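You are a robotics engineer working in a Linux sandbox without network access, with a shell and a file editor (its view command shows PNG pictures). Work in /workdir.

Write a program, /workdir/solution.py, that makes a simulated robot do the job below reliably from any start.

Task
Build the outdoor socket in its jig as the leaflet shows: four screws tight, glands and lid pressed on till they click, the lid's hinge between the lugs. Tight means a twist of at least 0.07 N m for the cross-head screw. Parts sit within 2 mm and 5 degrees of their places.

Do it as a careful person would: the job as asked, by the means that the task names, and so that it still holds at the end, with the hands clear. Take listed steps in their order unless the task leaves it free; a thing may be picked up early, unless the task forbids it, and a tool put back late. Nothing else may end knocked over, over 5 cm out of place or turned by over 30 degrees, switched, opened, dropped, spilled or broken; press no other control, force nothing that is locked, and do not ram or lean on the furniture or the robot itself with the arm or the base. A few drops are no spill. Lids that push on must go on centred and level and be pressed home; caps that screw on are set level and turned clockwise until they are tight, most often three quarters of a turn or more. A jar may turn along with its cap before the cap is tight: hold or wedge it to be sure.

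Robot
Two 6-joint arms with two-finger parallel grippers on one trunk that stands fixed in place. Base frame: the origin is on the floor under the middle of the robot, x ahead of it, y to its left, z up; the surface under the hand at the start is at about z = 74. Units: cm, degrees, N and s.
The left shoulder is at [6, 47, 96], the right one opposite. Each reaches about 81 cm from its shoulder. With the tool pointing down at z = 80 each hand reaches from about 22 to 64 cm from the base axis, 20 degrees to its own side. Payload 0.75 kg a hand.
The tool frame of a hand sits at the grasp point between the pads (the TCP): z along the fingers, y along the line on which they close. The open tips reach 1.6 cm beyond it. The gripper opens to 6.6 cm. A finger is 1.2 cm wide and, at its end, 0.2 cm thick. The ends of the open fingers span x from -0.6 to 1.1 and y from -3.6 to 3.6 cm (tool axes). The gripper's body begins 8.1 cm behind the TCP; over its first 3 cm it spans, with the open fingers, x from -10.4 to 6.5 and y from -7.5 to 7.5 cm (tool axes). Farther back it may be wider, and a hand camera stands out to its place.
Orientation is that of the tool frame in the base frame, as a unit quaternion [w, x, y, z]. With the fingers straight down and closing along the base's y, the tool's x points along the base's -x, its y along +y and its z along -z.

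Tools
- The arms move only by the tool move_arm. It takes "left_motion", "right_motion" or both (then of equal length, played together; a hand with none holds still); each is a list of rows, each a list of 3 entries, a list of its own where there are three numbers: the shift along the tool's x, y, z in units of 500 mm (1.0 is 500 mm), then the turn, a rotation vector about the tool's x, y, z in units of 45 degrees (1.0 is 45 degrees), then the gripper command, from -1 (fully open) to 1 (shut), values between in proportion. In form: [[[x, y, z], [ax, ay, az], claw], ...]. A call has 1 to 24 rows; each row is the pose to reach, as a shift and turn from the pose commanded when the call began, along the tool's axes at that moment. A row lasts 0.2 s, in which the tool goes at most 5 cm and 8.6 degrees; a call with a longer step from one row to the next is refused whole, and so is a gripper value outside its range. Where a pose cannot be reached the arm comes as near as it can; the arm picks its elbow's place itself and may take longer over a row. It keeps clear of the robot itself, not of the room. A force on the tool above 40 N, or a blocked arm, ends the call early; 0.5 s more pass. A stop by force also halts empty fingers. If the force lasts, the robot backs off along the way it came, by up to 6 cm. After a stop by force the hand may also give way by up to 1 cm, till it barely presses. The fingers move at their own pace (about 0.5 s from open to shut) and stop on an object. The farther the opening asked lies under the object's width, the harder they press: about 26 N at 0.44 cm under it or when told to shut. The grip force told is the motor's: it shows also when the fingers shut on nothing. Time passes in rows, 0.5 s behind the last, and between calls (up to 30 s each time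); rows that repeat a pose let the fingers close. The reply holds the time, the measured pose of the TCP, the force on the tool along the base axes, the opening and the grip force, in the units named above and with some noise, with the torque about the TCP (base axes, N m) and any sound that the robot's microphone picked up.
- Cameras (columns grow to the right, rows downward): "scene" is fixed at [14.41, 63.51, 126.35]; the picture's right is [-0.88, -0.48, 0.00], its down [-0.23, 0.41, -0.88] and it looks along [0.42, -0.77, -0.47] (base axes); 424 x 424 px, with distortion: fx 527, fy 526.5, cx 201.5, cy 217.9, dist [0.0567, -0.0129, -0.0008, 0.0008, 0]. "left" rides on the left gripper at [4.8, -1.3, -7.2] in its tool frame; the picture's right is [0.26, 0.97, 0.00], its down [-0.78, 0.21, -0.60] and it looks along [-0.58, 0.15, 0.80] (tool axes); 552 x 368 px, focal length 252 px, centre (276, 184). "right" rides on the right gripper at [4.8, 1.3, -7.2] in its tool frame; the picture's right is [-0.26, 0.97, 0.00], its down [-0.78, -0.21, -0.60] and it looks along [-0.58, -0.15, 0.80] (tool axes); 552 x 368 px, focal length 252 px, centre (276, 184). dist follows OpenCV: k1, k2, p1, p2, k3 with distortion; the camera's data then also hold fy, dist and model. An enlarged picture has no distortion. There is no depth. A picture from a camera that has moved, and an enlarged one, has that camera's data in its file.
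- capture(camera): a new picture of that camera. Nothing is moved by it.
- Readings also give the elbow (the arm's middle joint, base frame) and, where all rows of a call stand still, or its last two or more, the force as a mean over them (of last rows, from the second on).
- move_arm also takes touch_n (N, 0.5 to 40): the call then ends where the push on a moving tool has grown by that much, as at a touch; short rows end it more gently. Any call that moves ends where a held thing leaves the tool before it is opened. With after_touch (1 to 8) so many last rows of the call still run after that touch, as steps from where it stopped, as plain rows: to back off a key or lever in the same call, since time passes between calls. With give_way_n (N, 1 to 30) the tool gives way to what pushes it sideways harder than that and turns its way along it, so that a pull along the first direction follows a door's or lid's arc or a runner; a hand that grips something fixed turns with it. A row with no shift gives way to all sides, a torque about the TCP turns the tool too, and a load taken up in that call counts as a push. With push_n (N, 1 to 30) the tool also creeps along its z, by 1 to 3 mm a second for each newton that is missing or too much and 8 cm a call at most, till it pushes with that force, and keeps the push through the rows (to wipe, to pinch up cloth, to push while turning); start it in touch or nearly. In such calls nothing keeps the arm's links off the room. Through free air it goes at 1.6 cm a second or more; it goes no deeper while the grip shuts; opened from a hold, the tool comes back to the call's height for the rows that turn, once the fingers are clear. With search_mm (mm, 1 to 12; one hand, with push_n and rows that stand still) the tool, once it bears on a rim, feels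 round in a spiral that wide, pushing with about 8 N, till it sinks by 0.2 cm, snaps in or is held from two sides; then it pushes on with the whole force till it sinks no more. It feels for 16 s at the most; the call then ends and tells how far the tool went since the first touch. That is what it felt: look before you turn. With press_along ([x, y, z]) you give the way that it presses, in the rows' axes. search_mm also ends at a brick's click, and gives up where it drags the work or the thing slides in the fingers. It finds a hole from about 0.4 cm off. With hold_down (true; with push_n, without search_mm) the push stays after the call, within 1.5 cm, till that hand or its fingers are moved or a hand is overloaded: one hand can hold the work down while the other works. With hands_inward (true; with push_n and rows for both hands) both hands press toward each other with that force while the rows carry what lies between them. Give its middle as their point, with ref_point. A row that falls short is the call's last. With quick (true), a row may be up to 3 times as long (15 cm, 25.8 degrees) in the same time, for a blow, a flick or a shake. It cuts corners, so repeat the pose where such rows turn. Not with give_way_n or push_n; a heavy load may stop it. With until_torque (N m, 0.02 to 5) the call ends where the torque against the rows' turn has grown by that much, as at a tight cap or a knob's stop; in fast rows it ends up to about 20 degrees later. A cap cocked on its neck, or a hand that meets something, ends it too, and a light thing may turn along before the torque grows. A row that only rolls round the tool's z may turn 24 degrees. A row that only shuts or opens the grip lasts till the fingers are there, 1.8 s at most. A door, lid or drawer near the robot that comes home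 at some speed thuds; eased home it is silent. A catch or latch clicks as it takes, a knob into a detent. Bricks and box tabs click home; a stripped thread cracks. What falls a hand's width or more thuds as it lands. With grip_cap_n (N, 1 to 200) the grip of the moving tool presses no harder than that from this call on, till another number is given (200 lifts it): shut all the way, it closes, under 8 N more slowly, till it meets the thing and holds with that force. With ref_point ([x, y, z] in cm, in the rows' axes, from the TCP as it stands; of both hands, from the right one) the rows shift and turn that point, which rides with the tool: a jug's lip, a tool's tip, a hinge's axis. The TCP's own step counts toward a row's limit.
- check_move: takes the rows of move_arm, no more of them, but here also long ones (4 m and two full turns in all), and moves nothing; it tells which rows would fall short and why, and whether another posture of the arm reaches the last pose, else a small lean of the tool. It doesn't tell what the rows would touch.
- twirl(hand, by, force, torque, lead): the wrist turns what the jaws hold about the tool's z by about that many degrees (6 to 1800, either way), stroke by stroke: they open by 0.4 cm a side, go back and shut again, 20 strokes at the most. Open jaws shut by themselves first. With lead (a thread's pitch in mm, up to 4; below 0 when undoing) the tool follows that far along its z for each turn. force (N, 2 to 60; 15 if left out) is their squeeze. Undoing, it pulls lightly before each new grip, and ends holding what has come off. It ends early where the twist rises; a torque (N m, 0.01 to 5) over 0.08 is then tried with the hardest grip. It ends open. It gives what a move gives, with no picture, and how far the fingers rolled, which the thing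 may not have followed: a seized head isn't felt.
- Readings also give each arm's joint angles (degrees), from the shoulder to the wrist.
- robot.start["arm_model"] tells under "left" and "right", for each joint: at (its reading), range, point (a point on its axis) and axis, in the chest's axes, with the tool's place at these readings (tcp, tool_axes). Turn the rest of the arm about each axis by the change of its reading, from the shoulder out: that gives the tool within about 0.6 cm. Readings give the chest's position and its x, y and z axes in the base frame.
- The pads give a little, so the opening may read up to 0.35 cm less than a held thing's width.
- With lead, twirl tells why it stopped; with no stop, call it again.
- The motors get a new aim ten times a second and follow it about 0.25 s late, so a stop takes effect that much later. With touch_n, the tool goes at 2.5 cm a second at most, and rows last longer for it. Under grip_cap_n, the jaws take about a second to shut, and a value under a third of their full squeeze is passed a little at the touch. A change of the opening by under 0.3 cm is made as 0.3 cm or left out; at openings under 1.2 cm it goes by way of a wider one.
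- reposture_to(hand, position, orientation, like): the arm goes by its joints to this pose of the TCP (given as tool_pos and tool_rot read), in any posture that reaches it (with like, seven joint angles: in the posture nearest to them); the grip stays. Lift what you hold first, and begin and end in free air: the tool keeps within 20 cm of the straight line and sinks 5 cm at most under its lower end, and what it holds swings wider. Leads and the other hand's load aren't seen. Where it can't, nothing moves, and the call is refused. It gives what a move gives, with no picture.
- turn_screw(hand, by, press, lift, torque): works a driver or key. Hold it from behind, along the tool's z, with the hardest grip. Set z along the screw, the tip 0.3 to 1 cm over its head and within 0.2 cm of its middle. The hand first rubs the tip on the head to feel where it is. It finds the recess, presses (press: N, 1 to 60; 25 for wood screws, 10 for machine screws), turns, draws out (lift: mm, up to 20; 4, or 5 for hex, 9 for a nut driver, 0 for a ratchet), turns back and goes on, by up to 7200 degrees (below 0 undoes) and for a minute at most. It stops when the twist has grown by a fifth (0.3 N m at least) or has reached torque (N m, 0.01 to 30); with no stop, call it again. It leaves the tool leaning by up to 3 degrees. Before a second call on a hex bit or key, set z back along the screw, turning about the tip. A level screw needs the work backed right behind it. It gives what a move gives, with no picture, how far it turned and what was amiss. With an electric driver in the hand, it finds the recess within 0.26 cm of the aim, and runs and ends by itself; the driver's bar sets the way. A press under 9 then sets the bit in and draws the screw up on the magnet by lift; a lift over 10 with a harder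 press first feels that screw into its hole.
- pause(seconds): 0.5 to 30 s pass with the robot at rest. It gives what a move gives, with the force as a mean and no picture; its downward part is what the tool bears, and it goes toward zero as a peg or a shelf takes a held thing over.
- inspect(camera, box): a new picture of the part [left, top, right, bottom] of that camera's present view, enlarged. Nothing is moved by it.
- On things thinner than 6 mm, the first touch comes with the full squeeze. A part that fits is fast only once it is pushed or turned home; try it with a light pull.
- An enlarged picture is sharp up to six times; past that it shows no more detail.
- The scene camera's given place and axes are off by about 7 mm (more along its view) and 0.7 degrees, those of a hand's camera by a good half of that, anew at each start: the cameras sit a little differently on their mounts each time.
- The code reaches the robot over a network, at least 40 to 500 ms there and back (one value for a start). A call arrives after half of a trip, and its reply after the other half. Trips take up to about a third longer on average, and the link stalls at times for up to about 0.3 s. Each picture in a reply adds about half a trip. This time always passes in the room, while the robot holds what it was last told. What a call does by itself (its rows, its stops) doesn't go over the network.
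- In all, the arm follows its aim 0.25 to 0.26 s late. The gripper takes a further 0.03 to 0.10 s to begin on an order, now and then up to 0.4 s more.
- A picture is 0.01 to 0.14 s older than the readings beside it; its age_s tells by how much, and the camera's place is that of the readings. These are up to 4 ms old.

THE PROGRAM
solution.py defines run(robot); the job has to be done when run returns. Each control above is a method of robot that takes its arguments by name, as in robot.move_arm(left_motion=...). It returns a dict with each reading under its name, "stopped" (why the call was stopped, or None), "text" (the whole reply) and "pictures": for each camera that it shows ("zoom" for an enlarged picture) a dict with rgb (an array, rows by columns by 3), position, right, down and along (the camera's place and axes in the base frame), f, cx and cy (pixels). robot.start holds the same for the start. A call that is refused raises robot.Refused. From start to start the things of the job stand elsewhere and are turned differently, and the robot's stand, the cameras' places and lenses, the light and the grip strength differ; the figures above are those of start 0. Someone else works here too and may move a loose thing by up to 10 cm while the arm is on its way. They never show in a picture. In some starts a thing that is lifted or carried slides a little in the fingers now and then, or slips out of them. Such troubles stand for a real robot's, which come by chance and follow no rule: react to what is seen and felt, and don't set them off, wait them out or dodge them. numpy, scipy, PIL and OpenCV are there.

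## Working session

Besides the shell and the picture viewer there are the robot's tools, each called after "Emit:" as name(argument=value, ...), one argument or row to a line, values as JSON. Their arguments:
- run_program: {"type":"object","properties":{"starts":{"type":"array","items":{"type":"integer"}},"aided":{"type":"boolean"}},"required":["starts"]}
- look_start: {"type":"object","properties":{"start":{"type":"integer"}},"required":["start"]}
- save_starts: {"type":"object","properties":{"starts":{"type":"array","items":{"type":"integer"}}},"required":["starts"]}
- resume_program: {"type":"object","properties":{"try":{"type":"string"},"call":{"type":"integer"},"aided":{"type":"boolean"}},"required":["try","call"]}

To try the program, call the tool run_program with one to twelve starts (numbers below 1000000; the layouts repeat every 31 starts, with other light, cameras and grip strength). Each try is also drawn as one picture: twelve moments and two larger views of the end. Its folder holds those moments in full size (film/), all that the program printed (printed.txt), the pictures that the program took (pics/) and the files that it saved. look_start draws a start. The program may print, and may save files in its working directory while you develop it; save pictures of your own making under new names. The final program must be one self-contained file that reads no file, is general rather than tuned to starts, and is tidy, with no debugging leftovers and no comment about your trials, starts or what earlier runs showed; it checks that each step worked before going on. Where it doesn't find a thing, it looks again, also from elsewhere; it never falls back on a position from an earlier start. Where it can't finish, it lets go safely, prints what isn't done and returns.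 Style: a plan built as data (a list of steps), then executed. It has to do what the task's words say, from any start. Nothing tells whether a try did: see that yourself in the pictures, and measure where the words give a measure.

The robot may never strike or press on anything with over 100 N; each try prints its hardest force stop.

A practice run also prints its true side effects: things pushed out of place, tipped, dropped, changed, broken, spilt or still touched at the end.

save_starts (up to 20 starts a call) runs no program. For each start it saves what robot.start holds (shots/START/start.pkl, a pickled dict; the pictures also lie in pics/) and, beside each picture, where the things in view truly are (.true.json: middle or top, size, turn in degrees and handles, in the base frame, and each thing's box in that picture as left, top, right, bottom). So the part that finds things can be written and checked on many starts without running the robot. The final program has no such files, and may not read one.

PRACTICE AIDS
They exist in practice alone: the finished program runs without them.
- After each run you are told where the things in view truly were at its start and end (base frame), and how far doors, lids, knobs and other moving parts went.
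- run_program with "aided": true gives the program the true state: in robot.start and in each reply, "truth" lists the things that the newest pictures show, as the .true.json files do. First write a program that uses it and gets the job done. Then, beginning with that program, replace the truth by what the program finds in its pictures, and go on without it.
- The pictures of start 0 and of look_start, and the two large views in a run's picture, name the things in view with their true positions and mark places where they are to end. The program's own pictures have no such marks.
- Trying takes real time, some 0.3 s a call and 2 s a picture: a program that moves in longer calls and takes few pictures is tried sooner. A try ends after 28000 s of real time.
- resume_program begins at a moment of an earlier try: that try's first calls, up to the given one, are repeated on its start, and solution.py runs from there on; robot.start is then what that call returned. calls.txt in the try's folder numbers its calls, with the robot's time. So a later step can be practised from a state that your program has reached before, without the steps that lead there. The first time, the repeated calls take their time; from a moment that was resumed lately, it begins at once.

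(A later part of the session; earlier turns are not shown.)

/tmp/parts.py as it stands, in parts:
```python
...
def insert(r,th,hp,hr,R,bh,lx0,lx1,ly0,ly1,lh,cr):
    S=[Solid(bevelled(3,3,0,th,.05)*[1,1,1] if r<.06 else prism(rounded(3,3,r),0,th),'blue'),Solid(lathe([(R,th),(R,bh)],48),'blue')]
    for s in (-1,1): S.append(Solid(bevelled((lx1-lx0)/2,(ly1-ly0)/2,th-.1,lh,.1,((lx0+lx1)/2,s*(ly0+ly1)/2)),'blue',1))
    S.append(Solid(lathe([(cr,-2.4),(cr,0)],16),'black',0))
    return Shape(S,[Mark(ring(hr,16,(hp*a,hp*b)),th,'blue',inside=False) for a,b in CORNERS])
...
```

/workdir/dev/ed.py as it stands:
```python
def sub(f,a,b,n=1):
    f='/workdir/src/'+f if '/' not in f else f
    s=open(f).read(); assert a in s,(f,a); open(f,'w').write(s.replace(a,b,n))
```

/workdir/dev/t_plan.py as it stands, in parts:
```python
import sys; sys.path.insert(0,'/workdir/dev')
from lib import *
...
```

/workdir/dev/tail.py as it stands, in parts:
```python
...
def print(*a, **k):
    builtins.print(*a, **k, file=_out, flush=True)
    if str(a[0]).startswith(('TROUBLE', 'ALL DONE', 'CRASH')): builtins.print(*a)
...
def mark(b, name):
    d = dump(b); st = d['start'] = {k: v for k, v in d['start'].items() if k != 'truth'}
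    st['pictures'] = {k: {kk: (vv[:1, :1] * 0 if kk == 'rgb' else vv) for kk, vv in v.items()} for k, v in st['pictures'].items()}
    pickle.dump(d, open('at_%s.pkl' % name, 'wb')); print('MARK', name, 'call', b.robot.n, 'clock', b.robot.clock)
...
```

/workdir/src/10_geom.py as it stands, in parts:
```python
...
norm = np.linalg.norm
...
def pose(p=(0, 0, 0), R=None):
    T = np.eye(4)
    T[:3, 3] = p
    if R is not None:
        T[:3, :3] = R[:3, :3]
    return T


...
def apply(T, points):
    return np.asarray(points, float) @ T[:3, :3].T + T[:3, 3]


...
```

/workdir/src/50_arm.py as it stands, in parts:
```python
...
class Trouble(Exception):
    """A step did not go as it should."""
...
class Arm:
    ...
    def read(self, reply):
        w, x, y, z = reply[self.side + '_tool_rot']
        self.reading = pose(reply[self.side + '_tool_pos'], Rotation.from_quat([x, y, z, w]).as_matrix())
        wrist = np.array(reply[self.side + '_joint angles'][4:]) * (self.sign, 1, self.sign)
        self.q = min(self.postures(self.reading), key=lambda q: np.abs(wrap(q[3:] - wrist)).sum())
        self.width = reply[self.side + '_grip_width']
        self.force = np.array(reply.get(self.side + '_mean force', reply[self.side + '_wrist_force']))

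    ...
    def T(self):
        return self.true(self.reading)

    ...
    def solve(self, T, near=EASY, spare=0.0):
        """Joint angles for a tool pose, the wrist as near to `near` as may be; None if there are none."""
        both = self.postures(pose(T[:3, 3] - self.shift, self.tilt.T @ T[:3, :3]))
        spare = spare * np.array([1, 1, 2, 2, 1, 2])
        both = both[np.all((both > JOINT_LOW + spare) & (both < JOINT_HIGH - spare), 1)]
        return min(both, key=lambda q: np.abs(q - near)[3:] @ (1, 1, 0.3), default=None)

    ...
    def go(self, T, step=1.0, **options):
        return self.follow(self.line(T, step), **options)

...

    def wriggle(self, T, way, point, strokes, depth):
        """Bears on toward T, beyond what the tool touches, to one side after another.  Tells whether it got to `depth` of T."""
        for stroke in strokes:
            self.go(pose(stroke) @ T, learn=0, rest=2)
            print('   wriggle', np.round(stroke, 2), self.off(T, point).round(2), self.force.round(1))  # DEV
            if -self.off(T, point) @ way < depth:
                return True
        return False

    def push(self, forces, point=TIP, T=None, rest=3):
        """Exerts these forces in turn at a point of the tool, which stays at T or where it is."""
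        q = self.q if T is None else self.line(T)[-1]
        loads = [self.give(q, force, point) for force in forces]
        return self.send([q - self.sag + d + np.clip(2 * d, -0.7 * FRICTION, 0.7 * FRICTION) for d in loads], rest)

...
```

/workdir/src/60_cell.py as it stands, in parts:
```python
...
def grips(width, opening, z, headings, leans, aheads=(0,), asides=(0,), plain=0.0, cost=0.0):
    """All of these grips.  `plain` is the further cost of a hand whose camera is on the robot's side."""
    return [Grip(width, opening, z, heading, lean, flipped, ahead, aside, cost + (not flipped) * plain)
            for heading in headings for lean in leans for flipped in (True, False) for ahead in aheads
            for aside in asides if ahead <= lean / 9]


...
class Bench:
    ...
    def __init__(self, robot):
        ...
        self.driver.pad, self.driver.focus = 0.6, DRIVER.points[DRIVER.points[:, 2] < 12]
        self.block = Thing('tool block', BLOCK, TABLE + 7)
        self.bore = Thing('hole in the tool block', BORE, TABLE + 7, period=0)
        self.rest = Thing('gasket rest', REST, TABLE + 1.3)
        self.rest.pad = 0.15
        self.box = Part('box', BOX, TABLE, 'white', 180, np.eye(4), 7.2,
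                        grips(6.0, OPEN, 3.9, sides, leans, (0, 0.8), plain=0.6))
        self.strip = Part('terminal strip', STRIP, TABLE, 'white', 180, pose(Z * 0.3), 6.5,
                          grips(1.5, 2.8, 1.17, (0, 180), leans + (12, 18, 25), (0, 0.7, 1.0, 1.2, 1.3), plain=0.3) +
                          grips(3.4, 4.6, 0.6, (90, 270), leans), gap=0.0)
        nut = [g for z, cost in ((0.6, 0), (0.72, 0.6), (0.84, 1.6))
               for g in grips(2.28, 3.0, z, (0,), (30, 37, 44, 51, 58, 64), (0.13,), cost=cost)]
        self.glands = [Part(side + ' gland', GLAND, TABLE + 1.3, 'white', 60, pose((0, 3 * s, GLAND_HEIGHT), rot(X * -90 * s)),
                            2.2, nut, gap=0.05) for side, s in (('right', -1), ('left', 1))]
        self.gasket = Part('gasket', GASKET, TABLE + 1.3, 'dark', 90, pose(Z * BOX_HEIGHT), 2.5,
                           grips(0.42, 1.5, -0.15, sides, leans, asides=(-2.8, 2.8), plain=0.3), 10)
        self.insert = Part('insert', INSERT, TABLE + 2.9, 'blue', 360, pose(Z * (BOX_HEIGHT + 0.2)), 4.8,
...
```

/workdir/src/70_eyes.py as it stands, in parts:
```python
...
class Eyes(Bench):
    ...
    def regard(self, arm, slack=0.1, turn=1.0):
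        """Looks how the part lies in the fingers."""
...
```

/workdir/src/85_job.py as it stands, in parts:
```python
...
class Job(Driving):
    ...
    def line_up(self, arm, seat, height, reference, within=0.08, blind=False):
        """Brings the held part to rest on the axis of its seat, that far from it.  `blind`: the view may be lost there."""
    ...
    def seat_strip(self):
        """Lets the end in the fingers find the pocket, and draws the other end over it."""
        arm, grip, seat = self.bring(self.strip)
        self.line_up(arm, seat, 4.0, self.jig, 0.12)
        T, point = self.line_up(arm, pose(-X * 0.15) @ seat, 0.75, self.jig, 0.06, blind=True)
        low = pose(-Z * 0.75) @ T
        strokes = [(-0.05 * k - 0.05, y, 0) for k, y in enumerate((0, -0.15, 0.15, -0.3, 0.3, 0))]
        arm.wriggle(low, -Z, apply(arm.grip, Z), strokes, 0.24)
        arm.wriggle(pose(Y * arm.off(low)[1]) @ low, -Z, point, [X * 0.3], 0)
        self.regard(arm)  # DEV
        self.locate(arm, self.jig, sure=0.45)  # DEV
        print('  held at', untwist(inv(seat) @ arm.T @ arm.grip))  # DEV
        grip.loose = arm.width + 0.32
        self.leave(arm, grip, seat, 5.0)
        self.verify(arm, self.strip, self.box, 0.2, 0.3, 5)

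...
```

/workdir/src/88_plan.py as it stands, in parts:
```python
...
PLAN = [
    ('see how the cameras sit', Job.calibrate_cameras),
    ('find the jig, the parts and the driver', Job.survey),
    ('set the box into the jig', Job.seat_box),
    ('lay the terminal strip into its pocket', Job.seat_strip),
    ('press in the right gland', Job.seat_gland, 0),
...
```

View /tmp/a.png

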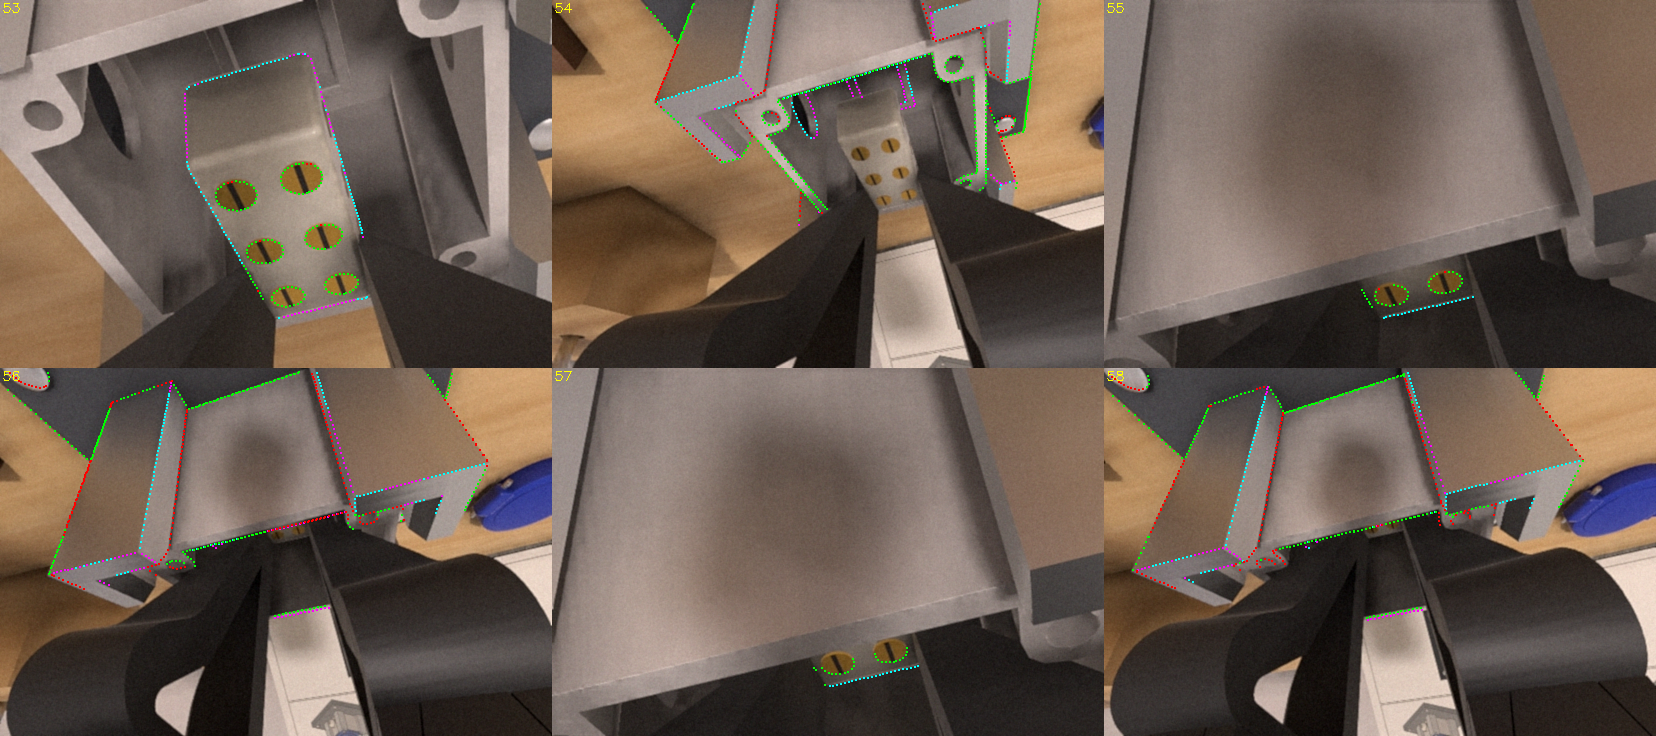

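```bash
cd /workdir && export OMP_NUM_THREADS=1 OPENBLAS_NUM_THREADS=1 && cat > /tmp/p.py <<'E'
import sys; sys.path.insert(0,'/workdir/dev')
from ed import sub
A,C,E,H,J='src/50_arm.py','src/60_cell.py','src/70_eyes.py','src/80_hands.py','src/85_job.py'
s=open(A).read(); a=s.index('    def wriggle('); b=s.index('    def push(')
s=s[:a]+'''    def wriggle(self, T, way, point, strokes, depth, tries=1):
        """Bears on toward T, beyond what the tool touches, to one side after another.  Tells whether it got to `depth` of T.

        With several `tries` for a stroke, each is aimed farther by what friction has held the tool back.
        """
        lag = np.zeros(3)
        for stroke in strokes:
            for _ in range(tries):
                aim = pose(stroke + lag) @ T
                if self.solve(aim) is not None:
                    self.go(aim, learn=0, rest=2)
                off = self.off(T, point)
                print('   wriggle', np.round(stroke, 2), lag.round(2), off.round(2), self.force.round(1))  # DEV
                if -off @ way < depth:
                    return True
                miss = np.cross(way, np.cross(stroke - off, way))
                if tries > 1 and norm(miss) > 0.08:
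                    lag = np.clip(lag + np.clip(miss, -0.25, 0.25), -0.8, 0.8)
                else:
                    break
            lag = lag / 2
        return False

'''+s[b:]
open(A,'w').write(s)
s=open(J).read(); a=s.index("        T, point = self.line_up(arm, pose(-X * 0.15)"); b=s.index("        self.regard(arm)  # DEV")
s=s[:a]+'''        T, point = self.line_up(arm, pose(-X * 0.15) @ seat, 0.8, self.jig, 0.06, blind=True)
        low = pose(-Z * 0.7) @ T
        strokes = np.outer((-0.05, -0.18, -0.32, 0, 0.15, 0.28, 0, -0.2, -0.4, 0), Y)
        if not arm.wriggle(low, -Z, apply(arm.grip, Z), strokes, max(grip.drop - 0.1, 0.2), 3) and grip.drop < 0.25:
            arm.go(pose(Z * 5) @ T, step=0.5)
            raise Trouble('the terminal strip does not go into its pocket')
        arm.wriggle(pose(Y * arm.off(low)[1]) @ low, -Z, point, [X * 0.3], 0)
'''+s[b:]
open(J,'w').write(s)
sub(C,'''grips(1.5, 2.8, 1.17, (0, 180), leans + (12, 18, 25), (0, 0.7, 1.0, 1.2, 1.3), plain=0.3) +''',
'''grips(1.5, 2.8, 1.17, (0, 180), leans + (12, 18), (0, 0.7, 1.0, 1.2, 1.3), plain=0.3) +
                          grips(1.5, 2.8, 1.28, (0, 180), (25, 27), (1.3,), cost=0.5) +''')
E
python3 /tmp/p.py; ONLY=strip python3 dev/t_plan.py 25 28; cat > dev/part.py <<'E'
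def experiment(b):
    import time
    for k,(task,step,*args) in enumerate(PLAN[:UPTO+1]):
        if k<(b.extra or 0): continue
        b.extra=k; mark(b,'s%d'%k); print('STEP',k,task); t0=time.process_time()
        for attempt in range(3):
            try: step(b,*args); break
            except (Trouble,b.robot.Refused) as e: print('TROUBLE in',k,task,':',e)
        else: return
        print('CPU %.0f'%(time.process_time()-t0))
    b.extra=UPTO+1; mark(b,'s%d'%b.extra); print('ALL DONE')
E
(echo UPTO=3; cat dev/part.py) > /tmp/e.py; python3 dev/mk.py /tmp/e.py; grep -E "TROUBLE" -B14 runs/053_start3/dev.txt | cut -c1-160 | head -100
```

```text
25 termin [0.4] | l L0F z1.17 d0.0 ->(29 3) z[ 0.  0. -1.] r0.3 1s [0.3] | r L27n z1.28 d0.4 ->(55 -5) z[ 0.5  0.  -0.9] r4.0 1s
28 termin [0.3] | l L0F z1.17 d0.0 ->(35 0) z[ 0.  0. -1.] r0.3 1s [0.3] | r L27n z1.28 d0.4 ->(55 -5) z[ 0.5  0.  -0.9] r4.1 1s
   feel left 0.12 short 0.94 [ 0.72  0.94 -0.27] [-1.9  4.9  1.1]
   wriggle [0. 0. 0.] [ 0.12  0.54 -0.5 ] [ 4.2 -2.5 -2.7]
   wriggle [ 0.02 -0.    0.18] [ 0.11  0.51 -0.4 ] [-0.2  1.6 -1.8]
   wriggle [ 0.09  0.   -0.16] [ 0.5   0.51 -0.31] [-4.1  4.5  1.7]
   wriggle [-0.16 -0.    0.08] [ 0.22  0.54 -0.61] [ 4.  -1.2 -3.2]
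   wriggle [ 0.18 -0.    0.03] [ 0.5   0.52 -0.48] [-5.5  7.   1.6]
   wriggle [-0.12  0.   -0.13] [ 0.3   0.53 -0.69] [ 4.  -2.6 -2.8]
   wriggle [ 0.05 -0.    0.35] [ 0.35  0.52 -0.45] [ 0.8  1.2 -2.1]
   wriggle [ 0.11  0.   -0.33] [ 0.82  0.52 -0.56] [-4.6  6.8  2.7]
   wriggle [-0.24 -0.    0.25] [ 0.08  0.5  -0.34] [ 4.2 -2.3 -2.5]
   wriggle [ 0.33  0.   -0.12] [ 0.22  0.35 -0.37] [-12.   13.6   6.4]
   wriggle [-0.35  0.   -0.03] [ 0.02  0.46 -0.44] [ 4.4 -2.9 -2. ]
   wriggle [ 0.3  -0.    0.18] [ 0.15  0.29 -0.21] [-4.3  3.5  1. ]
   wriggle [-0.19  0.   -0.29] [ 0.14  0.32 -0.37] [ 3.2 -2.2 -1.4]
TROUBLE in 5 press in the left gland : the left gland did not click
--
[276] jaws (2.63, 2.64)
[278] jaws (6.6, 6.6)
CPU 13
MARK s6 call 278 clock 507.9
STEP 6 lay the gasket on the box
[278] plan ('gasket', (False,), 'left', 15, array([-0.  ,  2.8 , -0.15]), 'F', array([29.,  0.]), -105, array([-0.07, -0.25, -0.97]), False)
[279] jaws (1.5, 1.46)
  [284 p76] l sees gasket 0.96 n254 reach 3.3 d [ 0.39  1.15 -0.43] [-1.  -0.7  2.1]
  [286 p77] l sees gasket 0.98 n472 reach 0.4 d [ 0.09 -0.04  0.02] [ 0.  -0.1  0.1]
[290] settle (array([ 0.02, -0.02, -0.03]), array([-0.26, -0.05,  0.26]))
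[292] jaws (0, 0.34)
  [294 p78] l sees gasket 1.00 n373 reach 0.3 d [-0.17  0.09  0.07] [-1.9  1.4  0.3]
[294] pick (True, 0.34, array([-0.23, -0.01,  0.09, -2.13,  0.34,  0.04]))
  [296] STOPPED stopped in row 5 (left hand): the held thing left the tool; the commanded pose is now the measured one
TROUBLE in 6 lay the gasket on the box : the gasket slipped out of the fingers
--
  [426 p113] r sees insert 0.93 n326 reach 4.0 d [-1.44  0.38 -0.75] [-0.3  2.4  2.9]
  [432 p114] r sees insert 0.92 n469 reach 3.2 d [0.05 0.82 0.02] [-0.  -0.9 -2.3]
  [435 p115] r sees electric driver 0.79 n482 reach 0.2 d [ 0.05  0.04 -0.02] [ 0.1 -0.2  0. ]
  [436 p116] r sees insert 0.89 n382 reach 3.4 d [-0.14 -0.37 -0.12] [-0.5 -0.  -0.7]
  [442 p117] r sees insert 0.87 n378 reach 3.0 d [0.01 1.12 0.07] [ 0.1 -0.1 -0.3]
  [443] CHECK right hand would fall short: row 12, 13, 14 (row 12: joint 6 at its end (1 is at the shoulder); short by 2.3 cm and 285.0 degrees; another posture
  [444] CHECK right hand would fall short: row 13, 14, 15 (row 13: joint 6 at its end (1 is at the shoulder); short by 2.8 cm and 269.0 degrees; another posture
  [445] CHECK right hand would fall short: row 11, 12, 13 (row 11: joint 6 at its end (1 is at the shoulder); short by 3.4 cm and 263.0 degrees; another posture
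  [446] CHECK right hand would fall short: row 10, 14 (row 10: the arm can't take that pose from this posture; short by 0.9 cm and 9.0 degrees; another posture 
  [447] CHECK right hand would fall short: row 11, 12, 13 (row 11: joint 6 at its end (1 is at the shoulder); short by 4.1 cm and 221.0 degrees; another posture
  [448] CHECK right hand would fall short: row 5 (row 5: the arm is stretched; short by 3.2 cm and 120.0 degrees; another posture of the arm reaches the last po
  [449] CHECK right hand would fall short: row 11 (row 11: joint 6 at its end (1 is at the shoulder); short by 3.0 cm and 262.0 degrees; another posture of the 
  [450] CHECK right hand would fall short: row 11, 12, 13, 14 (row 11: joint 4 at its end (1 is at the shoulder); short by 4.3 cm and 160.0 degrees; another pos
  [451] CHECK right hand would fall short: row 12, 13, 14 (row 12: joint 6 at its end (1 is at the shoulder); short by 2.9 cm and 251.0 degrees; another posture
TROUBLE in 7 set the insert on the gasket : there is no free way for the right arm
--
   feel left 0.66 short 0.42 [-0.1  -0.27  0.42] [-1.9 -1.8  0.3]
   feel left 0.46 short 0.40 [-0.07 -0.27  0.4 ] [-3.8 -2.7  2.2]
   feel left 0.26 short 0.38 [-0.02 -0.24  0.38] [-4.6 -3.2  4. ]
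   press 10 [ 0.01 -0.02 -0.09] [ 1.8  1.6 11.9]
   press 15 [-0.08 -0.08 -0.18] [ 0.8  0.9 15.4]
   press 20 [-0.09 -0.09 -0.2 ] [ 1.2  0.8 19.5]
   press 25 [-0.07 -0.08 -0.23] [ 1.9  1.9 26.8]
   press 30 [-0.09 -0.1  -0.23] [ 3.2  2.3 28.8]
   press 34 [-0.11 -0.11 -0.25] [ 3.5  2.9 33.3]
  [1075]  heard: snap
[1077] jaws (6.6, 6.6)
  [1078 p281] r sees jig 0.89 n973 reach 0.4 d [-0.01  0.04 -0.02] [0.2 0.  0.2]
  [1079 p282] r sees lid 0.77 n274 reach 0.6 d [-0.05 -0.11  0.11] [   2.5   -0.7 -179.2]
  misfit lid [  -0.05   -0.11    0.11    2.52   -0.68 -179.2 ]
TROUBLE in 17 press the lid on : the lid does not sit right
--
[1180] settle (array([-0.04,  0.07,  0.04]), array([ 0.02, -0.23,  0.  ]))
   feel left 0.74 short 0.85 [-0.04  0.07  0.85] [-0.   0.   0.1]
   feel left 0.54 short 0.67 [-0.05  0.1   0.67] [0.2 0.2 0.3]
   feel left 0.34 short 0.51 [-0.01  0.11  0.51] [0.4 0.2 0.2]
   feel left 0.14 short 0.41 [-0.    0.15  0.41] [-0.2 -0.2  1.4]
   feel left -0.06 short 0.36 [0.02 0.18 0.36] [0.3 0.5 7.4]
   press 10 [-0.06 -0.01 -0.07] [-1.6 -1.1 11.4]
   press 15 [-0.07  0.   -0.16] [-0.1  0.7 16.2]
   press 20 [-0.07  0.01 -0.18] [-0.5 -0.7 20.6]
   press 25 [-0.1  -0.02 -0.18] [-0.1  0.2 22.4]
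   press 30 [-0.1  -0.03 -0.21] [ 0.4 -0.4 29.7]
   press 34 [-0.1  -0.02 -0.23] [ 1.6  1.6 33.7]
  [1193]  heard: snap
[1194] jaws (6.6, 6.6)
TROUBLE in 17 press the lid on : the lid did not click
--
  [1198 p307] r sees lid 0.84 n158 reach 3.2 d [-0.2  -0.14  0.11] [   0.6   -0.  -171.6]
[1198] pick (False, 6.6, None)
[1198] plan ('lid', (False,), 'right', 15, array([0.  , 0.  , 0.35]), 'F', array([29., -6.]), 90, array([-0.  , -0.26, -0.97]), False)
[1199] jaws (6.6, 6.6)
  [1202 p308] r sees lid 0.80 n195 reach 2.3 d [0.16 0.09 0.06] [-0.8 -1.3 -0.1]
  [1204 p309] r sees lid 0.80 n292 reach 0.4 d [ 0.08 -0.05 -0.06] [ 0.2  0.  -0. ]
  [1206 p310] r sees lid 0.85 n302 reach 0.3 d [0.01 0.   0.01] [ 0.2  0.1 -0.1]
  [1208 p311] r sees lid 0.83 n301 reach 0.3 d [-0.05  0.01 -0.02] [0.1 0.1 0. ]
[1209] settle (array([-0.06, -0.11, -0.08]), array([-0.06,  0.36, -0.13]))
[1211] jaws (0, 5.21)
  [1213 p312] r sees lid 0.78 n295 reach 0.3 d [ 0.03  0.02 -0.08] [1.4 0.2 0.2]
[1213] pick (True, 5.21, array([-0.09, -0.02,  0.01, -1.42,  0.12,  0.35]))
  [1215] STOPPED stopped in row 7 (right hand): the held thing left the tool; the commanded pose is now the measured one
  [1215]  heard: pop
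TROUBLE in 17 press the lid on : the lid slipped out of the fingers
```

Emit:
run_program(
  starts=[2,5,6,7,25,28],
  aided=true,
)

```text
start 2: the program ran to its end; ended at 299 s after 166 calls; force stops 0; side effects: none; picture: runs/054_start2/film.png
truly, at the start (base frame, cm): large socket box middle [43.6, 9.9, 76.5], turned -98.0 degrees; terminal strip middle [39.0, -14.9, 74.7], turned -84.0 degrees; large gasket middle [42.9, 24.9, 75.4], turned -68.0 degrees; large socket insert middle [62.4, 6.9, 76.2], turned -36.0 degrees; large cable gland middle [47.9, -25.3, 75.5], turned 94.0 degrees; large cable gland middle [48.4, -32.5, 75.5], turned 94.0 degrees; cross-head screw middle [43.6, -23.8, 75.2], turned 94.0 degrees; cross-head screw middle [43.9, -27.4, 75.2], turned 94.0 degrees; cross-head screw middle [44.1, -31.0, 75.2], turned 94.0 degrees; cross-head screw middle [44.4, -34.6, 75.2], turned 94.0 degrees; large socket lid middle [61.5, 18.2, 74.6], turned -36.0 degrees; electric cross screwdriver middle [61.3, -18.0, 89.9], turned -104.0 degrees; cross screwdriver middle [59.5, -26.2, 84.1], turned -104.0 degrees; way bar (green end pushed in: it drives in; red: o middle [60.9, -17.9, 84.8], slid to 0.5 (shut -0.5, open 0.5); gasket rest middle [42.9, 24.9, 74.6], turned -68.0 degrees; screw stand middle [46.2, -29.2, 74.6], turned -86.0 degrees
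truly, at the end (base frame, cm): large socket box middle [50.5, -5.0, 77.9], turned -90.0 degrees; terminal strip middle [50.6, -4.9, 76.7], turned -180.0 degrees; large gasket middle [42.9, 24.9, 75.4], turned -68.0 degrees; large socket insert middle [62.4, 6.9, 76.2], turned -36.0 degrees; large cable gland middle [47.9, -25.3, 75.5], turned 94.0 degrees; large cable gland middle [48.4, -32.5, 75.5], turned 94.0 degrees; large socket lid middle [61.5, 18.2, 74.6], turned -36.0 degrees; way bar (green end pushed in: it drives in; red: o middle [60.9, -17.9, 84.8], slid to 0.5 (shut -0.5, open 0.5); electric cross screwdriver shaft middle [61.4, -18.0, 79.5], turned to -0.0 degrees (shut 0.0, open 360.0); electric cross screwdriver middle [61.3, -18.0, 89.9], turned -104.0 degrees; tool block middle [60.4, -22.2, 77.5], turned -104.0 degrees; cross screwdriver middle [59.5, -26.2, 84.1], turned -104.0 degrees; screw stand middle [46.2, -29.2, 74.6], turned -86.0 degrees; outdoor socket leaflet middle [81.4, 7.1, 87.3], turned -90.0 degrees; gasket rest middle [42.9, 24.9, 74.6], turned -68.0 degrees; spring clip middle [45.4, 43.4, 77.7], turned -90.0 degrees
truly, parts that move: way bar (green end pushed in: it drives in; red: o slides from -5 (shut) to 5 (open) mm: 5 at the start, 5 to 5 on the way, 5 at the end; electric cross screwdriver shaft turns from 0 (shut) to 360 (open) degrees: -0 at the start, -0 to -0 on the way, -0 at the end
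TROUBLE in 3 lay the terminal strip into its pocket : the terminal strip does not sit right
TROUBLE in 3 lay the terminal strip into its pocket : there is no way to bring the terminal strip to its place
TROUBLE in 3 lay the terminal strip into its pocket : there is no way to bring the terminal strip to its place

start 5: the program ran to its end; ended at 371 s after 229 calls; force stops 0; side effects: none; picture: runs/054_start5/film.png
truly, at the start (base frame, cm): large socket box middle [51.6, 8.7, 76.5], turned -56.0 degrees; terminal strip middle [65.2, 6.3, 74.7], turned 146.0 degrees; large gasket middle [43.1, 23.2, 75.4], turned -85.0 degrees; large socket insert middle [49.7, 36.6, 76.2], turned -87.0 degrees; large cable gland middle [46.0, -24.7, 75.5], turned 92.0 degrees; large cable gland middle [46.2, -31.9, 75.5], turned 92.0 degrees; large socket lid middle [57.0, 23.2, 74.6], turned -174.0 degrees; gasket rest middle [43.1, 23.2, 74.6], turned -85.0 degrees; electric cross screwdriver middle [59.8, -24.0, 89.9], turned -89.0 degrees; way bar (green end pushed in: it drives in; red: o middle [59.3, -24.0, 84.8], slid to 0.5 (shut -0.5, open 0.5); screw stand middle [44.1, -28.4, 74.6], turned -88.0 degrees; cross screwdriver middle [60.0, -32.4, 84.1], turned -89.0 degrees; electric cross screwdriver shaft middle [59.9, -24.0, 79.5], turned to -0.0 degrees (shut 0.0, open 360.0); spring clip middle [45.4, 43.4, 77.7], turned -90.0 degrees; tool block middle [60.0, -28.3, 77.5], turned -89.0 degrees
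truly, at the end (base frame, cm): large socket box middle [50.4, -5.0, 77.9], turned -90.0 degrees; terminal strip middle [50.4, -5.1, 76.4], turned 0.0 degrees; large gasket middle [43.1, 23.2, 75.4], turned -85.0 degrees; large socket insert middle [49.7, 36.6, 76.2], turned -87.0 degrees; large cable gland middle [46.0, -24.7, 75.5], turned 92.0 degrees; large cable gland middle [46.2, -31.9, 75.5], turned 92.0 degrees; large socket lid middle [57.0, 23.2, 74.6], turned -174.0 degrees; electric cross screwdriver middle [59.8, -24.0, 89.9], turned -89.0 degrees; tool block middle [60.0, -28.3, 77.5], turned -89.0 degrees; screw stand middle [44.1, -28.4, 74.6], turned -88.0 degrees; outdoor socket leaflet middle [81.7, -6.1, 87.3], turned -90.0 degrees; gasket rest middle [43.1, 23.2, 74.6], turned -85.0 degrees; spring clip middle [45.4, 43.4, 77.7], turned -90.0 degrees; spring clip middle [45.4, 47.8, 77.7], turned -90.0 degrees; pillar thumb nut middle [45.4, 52.2, 76.7], turned 90.0 degrees; peg strip middle [45.4, 50.0, 75.1], turned -90.0 degrees
truly, parts that move: way bar (green end pushed in: it drives in; red: o slides from -5 (shut) to 5 (open) mm: 5 at the start, 5 to 5 on the way, 5 at the end; electric cross screwdriver shaft turns from 0 (shut) to 360 (open) degrees: -0 at the start, -0 to -0 on the way, -0 at the end
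ALL DONE

start 6: the program ran to its end; ended at 297 s after 187 calls; force stops 0; side effects: none; picture: runs/054_start6/film.png
truly, at the start (base frame, cm): large socket box middle [51.3, 11.2, 76.5], turned 176.0 degrees; terminal strip middle [39.4, 8.5, 74.7], turned -20.0 degrees; large gasket middle [35.2, 23.2, 75.4], turned -61.0 degrees; large socket insert middle [62.7, 8.0, 76.2], turned 77.0 degrees; large cable gland middle [40.0, -16.5, 75.5], turned 105.0 degrees; large cable gland middle [41.9, -23.4, 75.5], turned 105.0 degrees; cross-head screw middle [35.5, -15.8, 75.2], turned 105.0 degrees; cross-head screw middle [36.4, -19.3, 75.2], turned 105.0 degrees; cross-head screw middle [37.4, -22.8, 75.2], turned 105.0 degrees; cross-head screw middle [38.3, -26.2, 75.2], turned 105.0 degrees; large socket lid middle [61.5, 21.3, 74.6], turned 141.0 degrees; screw stand middle [39.1, -20.6, 74.6], turned -75.0 degrees; gasket rest middle [35.2, 23.2, 74.6], turned -61.0 degrees; electric cross screwdriver middle [65.1, -25.2, 89.9], turned -120.0 degrees; cross screwdriver middle [61.0, -32.5, 84.1], turned -120.0 degrees; way bar (green end pushed in: it drives in; red: o middle [64.7, -25.0, 84.8], slid to 0.5 (shut -0.5, open 0.5)
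truly, at the end (base frame, cm): large socket box middle [50.5, -5.0, 77.9], turned -90.0 degrees; terminal strip middle [50.5, -5.0, 76.6], turned -180.0 degrees; large gasket middle [35.2, 23.2, 75.4], turned -61.0 degrees; large socket insert middle [62.7, 8.0, 76.2], turned 77.0 degrees; large cable gland middle [40.0, -16.5, 75.5], turned 105.0 degrees; large cable gland middle [41.9, -23.4, 75.5], turned 105.0 degrees; cross-head screw middle [35.5, -15.8, 75.2], turned 105.0 degrees; cross-head screw middle [36.4, -19.3, 75.2], turned 105.0 degrees; cross-head screw middle [37.4, -22.8, 75.2], turned 105.0 degrees; large socket lid middle [61.5, 21.3, 74.6], turned 141.0 degrees; screw stand middle [39.1, -20.6, 74.6], turned -75.0 degrees; electric cross screwdriver middle [65.1, -25.2, 89.9], turned -120.0 degrees; tool block middle [63.1, -28.9, 77.5], turned -120.0 degrees; outdoor socket leaflet middle [79.5, 9.2, 87.3], turned -85.0 degrees; gasket rest middle [35.2, 23.2, 74.6], turned -61.0 degrees; spring clip middle [45.4, 43.4, 77.7], turned -90.0 degrees
truly, parts that move: way bar (green end pushed in: it drives in; red: o slides from -5 (shut) to 5 (open) mm: 5 at the start, 5 to 5 on the way, 5 at the end; electric cross screwdriver shaft turns from 0 (shut) to 360 (open) degrees: -0 at the start, -0 to -0 on the way, -0 at the end
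TROUBLE in 3 lay the terminal strip into its pocket : the terminal strip does not sit right
TROUBLE in 3 lay the terminal strip into its pocket : there is no way to bring the terminal strip to its place
TROUBLE in 3 lay the terminal strip into its pocket : there is no way to bring the terminal strip to its place

start 7: the program ran to its end; ended at 347 s after 210 calls; force stops 0; side effects: none; picture: runs/054_start7/film.png
truly, at the start (base frame, cm): large socket box middle [46.7, 11.4, 76.5], turned -57.0 degrees; terminal strip middle [32.0, 15.6, 74.7], turned -89.0 degrees; large gasket middle [37.9, 23.6, 75.4], turned -89.0 degrees; large socket insert middle [58.7, -6.4, 76.3], turned 58.0 degrees; large cable gland middle [41.8, -17.9, 75.5], turned 60.0 degrees; large cable gland middle [38.2, -24.2, 75.5], turned 60.0 degrees; cross-head screw middle [39.1, -14.3, 75.2], turned 60.0 degrees; cross-head screw middle [37.3, -17.4, 75.2], turned 60.0 degrees; cross-head screw middle [35.5, -20.5, 75.2], turned 60.0 degrees; cross-head screw middle [33.6, -23.6, 75.2], turned 60.0 degrees; large socket lid middle [48.4, 24.6, 74.6], turned -127.0 degrees; screw stand middle [38.2, -20.1, 74.6], turned -120.0 degrees; electric cross screwdriver middle [59.7, -25.3, 89.9], turned -68.0 degrees; way bar (green end pushed in: it drives in; red: o middle [59.3, -25.5, 84.8], slid to 0.5 (shut -0.5, open 0.5); gasket rest middle [37.9, 23.6, 74.6], turned -89.0 degrees; electric cross screwdriver shaft middle [59.7, -25.3, 79.5], turned to -0.0 degrees (shut 0.0, open 360.0)
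truly, at the end (base frame, cm): large socket box middle [50.5, -5.0, 77.9], turned -90.0 degrees; terminal strip middle [51.1, -5.2, 76.9], turned 177.0 degrees; large gasket middle [37.9, 23.6, 75.4], turned -89.0 degrees; large socket insert middle [58.7, -6.4, 76.3], turned 58.0 degrees; large cable gland middle [41.8, -17.9, 75.5], turned 60.0 degrees; large cable gland middle [38.2, -24.2, 75.5], turned 60.0 degrees; cross-head screw middle [39.1, -14.3, 75.2], turned 60.0 degrees; cross-head screw middle [37.3, -17.4, 75.2], turned 60.0 degrees; large socket lid middle [48.4, 24.6, 74.6], turned -127.0 degrees; screw stand middle [38.2, -20.1, 74.6], turned -120.0 degrees; electric cross screwdriver middle [59.7, -25.3, 89.9], turned -68.0 degrees; tool block middle [61.4, -29.2, 77.5], turned -68.0 degrees; outdoor socket leaflet middle [77.8, 11.8, 87.3], turned -84.0 degrees; gasket rest middle [37.9, 23.6, 74.6], turned -89.0 degrees; spring clip middle [45.4, 43.4, 77.7], turned -90.0 degrees; spring clip middle [45.4, 47.8, 77.7], turned -90.0 degrees
truly, parts that move: way bar (green end pushed in: it drives in; red: o slides from -5 (shut) to 5 (open) mm: 5 at the start, 5 to 5 on the way, 5 at the end; electric cross screwdriver shaft turns from 0 (shut) to 360 (open) degrees: -0 at the start, -0 to -0 on the way, -0 at the end
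TROUBLE in 3 lay the terminal strip into its pocket : the terminal strip does not sit right
TROUBLE in 3 lay the terminal strip into its pocket : there is no way to bring the terminal strip to its place
TROUBLE in 3 lay the terminal strip into its pocket : there is no way to bring the terminal strip to its place

start 25: the program ran to its end; ended at 321 s after 197 calls; force stops 0; side effects: os strip is still touched; os strip does not stay where it was left; picture: runs/054_start25/film.png
truly, at the start (base frame, cm): large socket box middle [51.8, 8.9, 76.5], turned -174.0 degrees; terminal strip middle [60.3, 31.5, 74.7], turned 93.0 degrees; large gasket middle [44.5, 21.1, 75.4], turned -106.0 degrees; large socket insert middle [41.5, -3.8, 76.2], turned -93.0 degrees; large cable gland middle [49.1, -19.0, 75.5], turned 74.0 degrees; large cable gland middle [47.0, -26.0, 75.5], turned 74.0 degrees; cross-head screw middle [45.5, -16.1, 75.2], turned 74.0 degrees; cross-head screw middle [44.5, -19.6, 75.2], turned 74.0 degrees; cross-head screw middle [43.5, -23.0, 75.2], turned 74.0 degrees; cross-head screw middle [42.5, -26.5, 75.2], turned 74.0 degrees; large socket lid middle [63.4, 8.3, 74.6], turned 158.0 degrees; screw stand middle [46.1, -22.0, 74.6], turned -106.0 degrees; electric cross screwdriver middle [62.5, -26.0, 89.9], turned -91.0 degrees; way bar (green end pushed in: it drives in; red: o middle [62.0, -26.0, 84.8], slid to 0.5 (shut -0.5, open 0.5); cross screwdriver middle [62.5, -34.3, 84.1], turned -91.0 degrees; electric cross screwdriver shaft middle [62.6, -26.0, 79.5], turned to -0.0 degrees (shut 0.0, open 360.0)
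truly, at the end (base frame, cm): large socket box middle [55.4, -5.0, 77.9], turned -90.0 degrees; terminal strip middle [51.5, -4.9, 86.1], turned 180.0 degrees; large gasket middle [44.5, 21.1, 75.4], turned -106.0 degrees; large socket insert middle [41.5, -3.8, 76.2], turned -93.0 degrees; large cable gland middle [49.1, -19.0, 75.5], turned 74.0 degrees; large cable gland middle [47.0, -26.0, 75.5], turned 74.0 degrees; cross-head screw middle [44.5, -19.6, 75.2], turned 74.0 degrees; cross-head screw middle [43.5, -23.0, 75.2], turned 74.0 degrees; cross-head screw middle [42.5, -26.5, 75.2], turned 74.0 degrees; large socket lid middle [63.4, 8.3, 74.6], turned 158.0 degrees; screw stand middle [46.1, -22.0, 74.6], turned -106.0 degrees; way bar (green end pushed in: it drives in; red: o middle [62.0, -26.0, 84.8], slid to 0.5 (shut -0.5, open 0.5); electric cross screwdriver middle [62.5, -26.0, 89.9], turned -91.0 degrees; electric cross screwdriver shaft middle [62.6, -26.0, 79.5], turned to -0.0 degrees (shut 0.0, open 360.0); tool block middle [62.5, -30.2, 77.5], turned -91.0 degrees; gasket rest middle [44.5, 21.1, 74.6], turned -106.0 degrees
truly, parts that move: way bar (green end pushed in: it drives in; red: o slides from -5 (shut) to 5 (open) mm: 5 at the start, 5 to 5 on the way, 5 at the end; electric cross screwdriver shaft turns from 0 (shut) to 360 (open) degrees: -0 at the start, -0 to -0 on the way, -0 at the end
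TROUBLE in 3 lay the terminal strip into its pocket : the right arm cannot go straight to where it should
TROUBLE in 3 lay the terminal strip into its pocket : the right arm does not reach where it should
TROUBLE in 3 lay the terminal strip into its pocket : the right arm does not reach where it should

start 28: the program ran to its end; ended at 47 s after 34 calls; force stops 0; side effects: none; picture: runs/054_start28/film.png
truly, at the start (base frame, cm): large socket box middle [37.1, 14.8, 76.5], turned 170.0 degrees; terminal strip middle [49.7, 19.9, 74.7], turned -126.0 degrees; large gasket middle [51.5, 31.0, 75.4], turned -114.0 degrees; large socket insert middle [62.2, 7.6, 76.2], turned 164.0 degrees; large cable gland middle [54.9, -20.3, 75.5], turned 93.0 degrees; large cable gland middle [55.3, -27.5, 75.5], turned 93.0 degrees; cross-head screw middle [50.6, -18.8, 75.2], turned 93.0 degrees; cross-head screw middle [50.8, -22.3, 75.2], turned 93.0 degrees; cross-head screw middle [51.0, -25.9, 75.2], turned 93.0 degrees; large socket lid middle [66.5, 21.1, 74.6], turned -119.0 degrees; screw stand middle [53.1, -24.1, 74.6], turned -87.0 degrees; electric cross screwdriver middle [65.9, -22.8, 89.9], turned -93.0 degrees; way bar (green end pushed in: it drives in; red: o middle [65.5, -22.8, 84.8], slid to 0.5 (shut -0.5, open 0.5); cross screwdriver middle [65.6, -31.1, 84.1], turned -93.0 degrees; electric cross screwdriver shaft middle [66.0, -22.8, 79.5], turned to -0.0 degrees (shut 0.0, open 360.0); tool block middle [65.8, -27.0, 77.5], turned -93.0 degrees
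truly, at the end (base frame, cm): large socket box middle [37.1, 14.8, 76.5], turned 170.0 degrees; terminal strip middle [49.7, 19.9, 74.7], turned -126.0 degrees; large gasket middle [51.5, 31.0, 75.4], turned -114.0 degrees; large socket insert middle [62.2, 7.6, 76.2], turned 164.0 degrees; large cable gland middle [54.9, -20.3, 75.5], turned 93.0 degrees; large cable gland middle [55.3, -27.5, 75.5], turned 93.0 degrees; large socket lid middle [66.5, 21.1, 74.6], turned -119.0 degrees; electric cross screwdriver middle [65.9, -22.8, 89.9], turned -93.0 degrees; cross screwdriver middle [65.6, -31.1, 84.1], turned -93.0 degrees; screw stand middle [53.1, -24.1, 74.6], turned -87.0 degrees; way bar (green end pushed in: it drives in; red: o middle [65.5, -22.8, 84.8], slid to 0.5 (shut -0.5, open 0.5); gasket rest middle [51.5, 31.0, 74.6], turned -114.0 degrees; electric cross screwdriver shaft middle [66.0, -22.8, 79.5], turned to -0.0 degrees (shut 0.0, open 360.0); tool block middle [65.8, -27.0, 77.5], turned -93.0 degrees; spring clip middle [50.4, 43.4, 77.7], turned -90.0 degrees
truly, parts that move: way bar (green end pushed in: it drives in; red: o slides from -5 (shut) to 5 (open) mm: 5 at the start, 5 to 5 on the way, 5 at the end; electric cross screwdriver shaft turns from 0 (shut) to 360 (open) degrees: -0 at the start, -0 to -0 on the way, -0 at the end
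TROUBLE in 2 set the box into the jig : there is no way to bring the box to its place
TROUBLE in 2 set the box into the jig : there is no way to bring the box to its place
TROUBLE in 2 set the box into the jig : there is no way to bring the box to its place
```

```bash
cd /workdir && for s in 2 5 6 7 25 28; do echo == $s; awk '/STEP 3/,0' runs/054_start$s/dev.txt | grep -E "wriggle|held at|misfit" | cut -c1-150 | tail -16; done; grep "sees lid" runs/053_start3/dev.txt | cut -c1-140 | head -14
```

```text
== 2
   wriggle [-0.   -0.05 -0.  ] [0. 0. 0.] [ 0.   -0.11  0.23] [-3.4 -3.9  3.9]
   wriggle [-0.   -0.18 -0.  ] [0. 0. 0.] [ 0.16 -0.03  0.2 ] [ 3.5  3.8 -0.6]
   wriggle [-0.   -0.18 -0.  ] [-0.16 -0.15  0.  ] [ 0.09 -0.13  0.19] [ 6.   5.4 -1.5]
   wriggle [0.3 0.  0. ] [0. 0. 0.] [0.42 0.09 0.35] [-4.  -3.5  0.6]
  held at [-0.22  0.02  0.57 -0.41 -1.37  0.04]
  misfit terminal strip [-0.25 -0.04  0.29  0.05  9.31  0.11]
== 5
   wriggle [-0.   -0.05 -0.  ] [0. 0. 0.] [0.11 0.1  0.33] [-0.1  0.7  5.5]
   wriggle [-0.   -0.05 -0.  ] [-0.11 -0.15  0.  ] [ 0.06 -0.06  0.33] [3.7 4.5 1. ]
   wriggle [-0.   -0.18 -0.  ] [-0.06 -0.08  0.  ] [ 0.06 -0.11  0.32] [-3.2 -3.3  1.2]
   wriggle [-0.   -0.18 -0.  ] [-0.12 -0.15  0.  ] [ 0.07 -0.17  0.35] [ 3.6  4.6 -0. ]
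   wriggle [-0.   -0.32 -0.  ] [-0.06 -0.08  0.  ] [ 0.05 -0.22  0.36] [-3.1 -2.7  1.1]
   wriggle [-0.   -0.32 -0.  ] [-0.11 -0.18  0.  ] [ 0.07 -0.2   0.37] [4.8 5.9 0.6]
   wriggle [-0.   -0.32 -0.  ] [-0.18 -0.3   0.  ] [-0.02 -0.21  0.39] [ 4.3  6.  -0.6]
   wriggle [0. 0. 0.] [-0.08 -0.21  0.  ] [0.08 0.03 0.36] [-2.6 -2.9  1.4]
   wriggle [0. 0. 0.] [-0.16 -0.23  0.  ] [ 0.03 -0.11  0.14] [ 4.8  5.  -0.8]
   wriggle [0.3 0.  0. ] [0. 0. 0.] [0.27 0.11 0.13] [-4.  -3.7  0.4]
  held at [-0.13  0.02  0.32 -0.27 -0.81 -0.16]
  misfit terminal strip [-0.02  0.01 -0.01 -0.39 -0.18  0.12]
== 6
   wriggle [-0.   -0.05 -0.  ] [0. 0. 0.] [0.08 0.06 0.35] [-1.7 -1.4  2.8]
   wriggle [-0.   -0.05 -0.  ] [-0.08 -0.11  0.  ] [0.1  0.05 0.36] [3.5 3.2 0.6]
   wriggle [-0.   -0.05 -0.  ] [-0.17 -0.21  0.  ] [0.07 0.01 0.32] [ 2.9  3.  -0.9]
   wriggle [-0.   -0.18 -0.  ] [-0.12 -0.14  0.  ] [ 0.05 -0.09  0.2 ] [ 3.6  4.7 -0.2]
   wriggle [0.3 0.  0. ] [0. 0. 0.] [0.37 0.2  0.32] [-3.9 -3.6  1.8]
  held at [-0.17 -0.09  0.5  -0.4  -0.38  0.28]
  misfit terminal strip [-0.15 -0.02  0.28  0.23  9.01  0.19]
== 7
   wriggle [-0.   -0.05 -0.  ] [0. 0. 0.] [0.08 0.07 0.29] [0.7 0.6 1.5]
   wriggle [-0.   -0.05 -0.  ] [-0.08 -0.12  0.  ] [ 0.04 -0.15  0.23] [ 3.6  4.2 -0.5]
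   wriggle [-0.   -0.05 -0.  ] [-0.12 -0.03  0.  ] [-0.02 -0.05  0.29] [-2.5 -3.5  0.4]
   wriggle [-0.   -0.18 -0.  ] [-0.06 -0.01  0.  ] [ 0.11 -0.07  0.15] [1.4 1.7 3. ]
   wriggle [0.3 0.  0. ] [0. 0. 0.] [ 0.45 -0.03  0.35] [-3.2 -3.3  0.6]
  held at [-0.33  0.09  0.41 -0.22  0.08 -0.32]
  misfit terminal strip [-0.61  0.21  0.53  0.   -0.25 -3.03]
== 25
== 28
  [26 p14] l sees lid 0.96 n189 reach 1.0 d [-0.1   0.04  0.07] [ 0.7 -2.2 -0.1]
  [976 p258] l sees lid 0.93 n169 reach 3.2 d [ 0.78  1.15 -0.26] [  -5.3    7.1 -170. ]
  [980 p259] l sees lid 0.91 n252 reach 1.3 d [ 0.05 -0.02  0.06] [ 0.3 -0.6  0.2]
  [982 p260] l sees lid 0.84 n303 reach 0.4 d [-0.14  0.1  -0.17] [ 0.3  0.2 -0.7]
  [984 p261] l sees lid 0.84 n321 reach 0.2 d [-0.01  0.02  0.09] [ 0.1  0.1 -0.1]
  [990 p262] l sees lid 0.85 n288 reach 0.3 d [-0.06  0.09 -0.05] [ 1.4 -1.7  1.4]
  [995 p263] l sees lid 0.85 n287 reach 0.2 d [-0.  0. -0.] [0.2 0.3 0. ]
  [1006 p264] l sees lid 0.95 n183 reach 3.0 d [ 0.26 -0.3  -0.09] [-1.   1.5 -0.8]
  [1013 p265] r sees lid 0.96 n184 reach 3.2 d [-0.75 -0.29  0.7 ] [-1.4  3.   2.9]
  [1015 p266] r sees lid 0.90 n285 reach 0.6 d [ 0.03 -0.01 -0.08] [-0.2  0.5  0.2]
  [1017 p267] r sees lid 0.91 n317 reach 0.2 d [-0.05 -0.01  0.05] [-0.  0. -0.]
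  [1019 p268] r sees lid 0.92 n313 reach 0.2 d [-0.01 -0.    0.01] [ 0.  -0.  -0.1]
  [1026 p269] r sees lid 0.89 n296 reach 0.3 d [-0.1   0.02  0.01] [ 0.3  0.2 -0.2]
  [1032 p271] r sees lid 0.80 n299 reach 0.2 d [ 0.01 -0.01  0.02] [-0.2  0.7  0.2]
```

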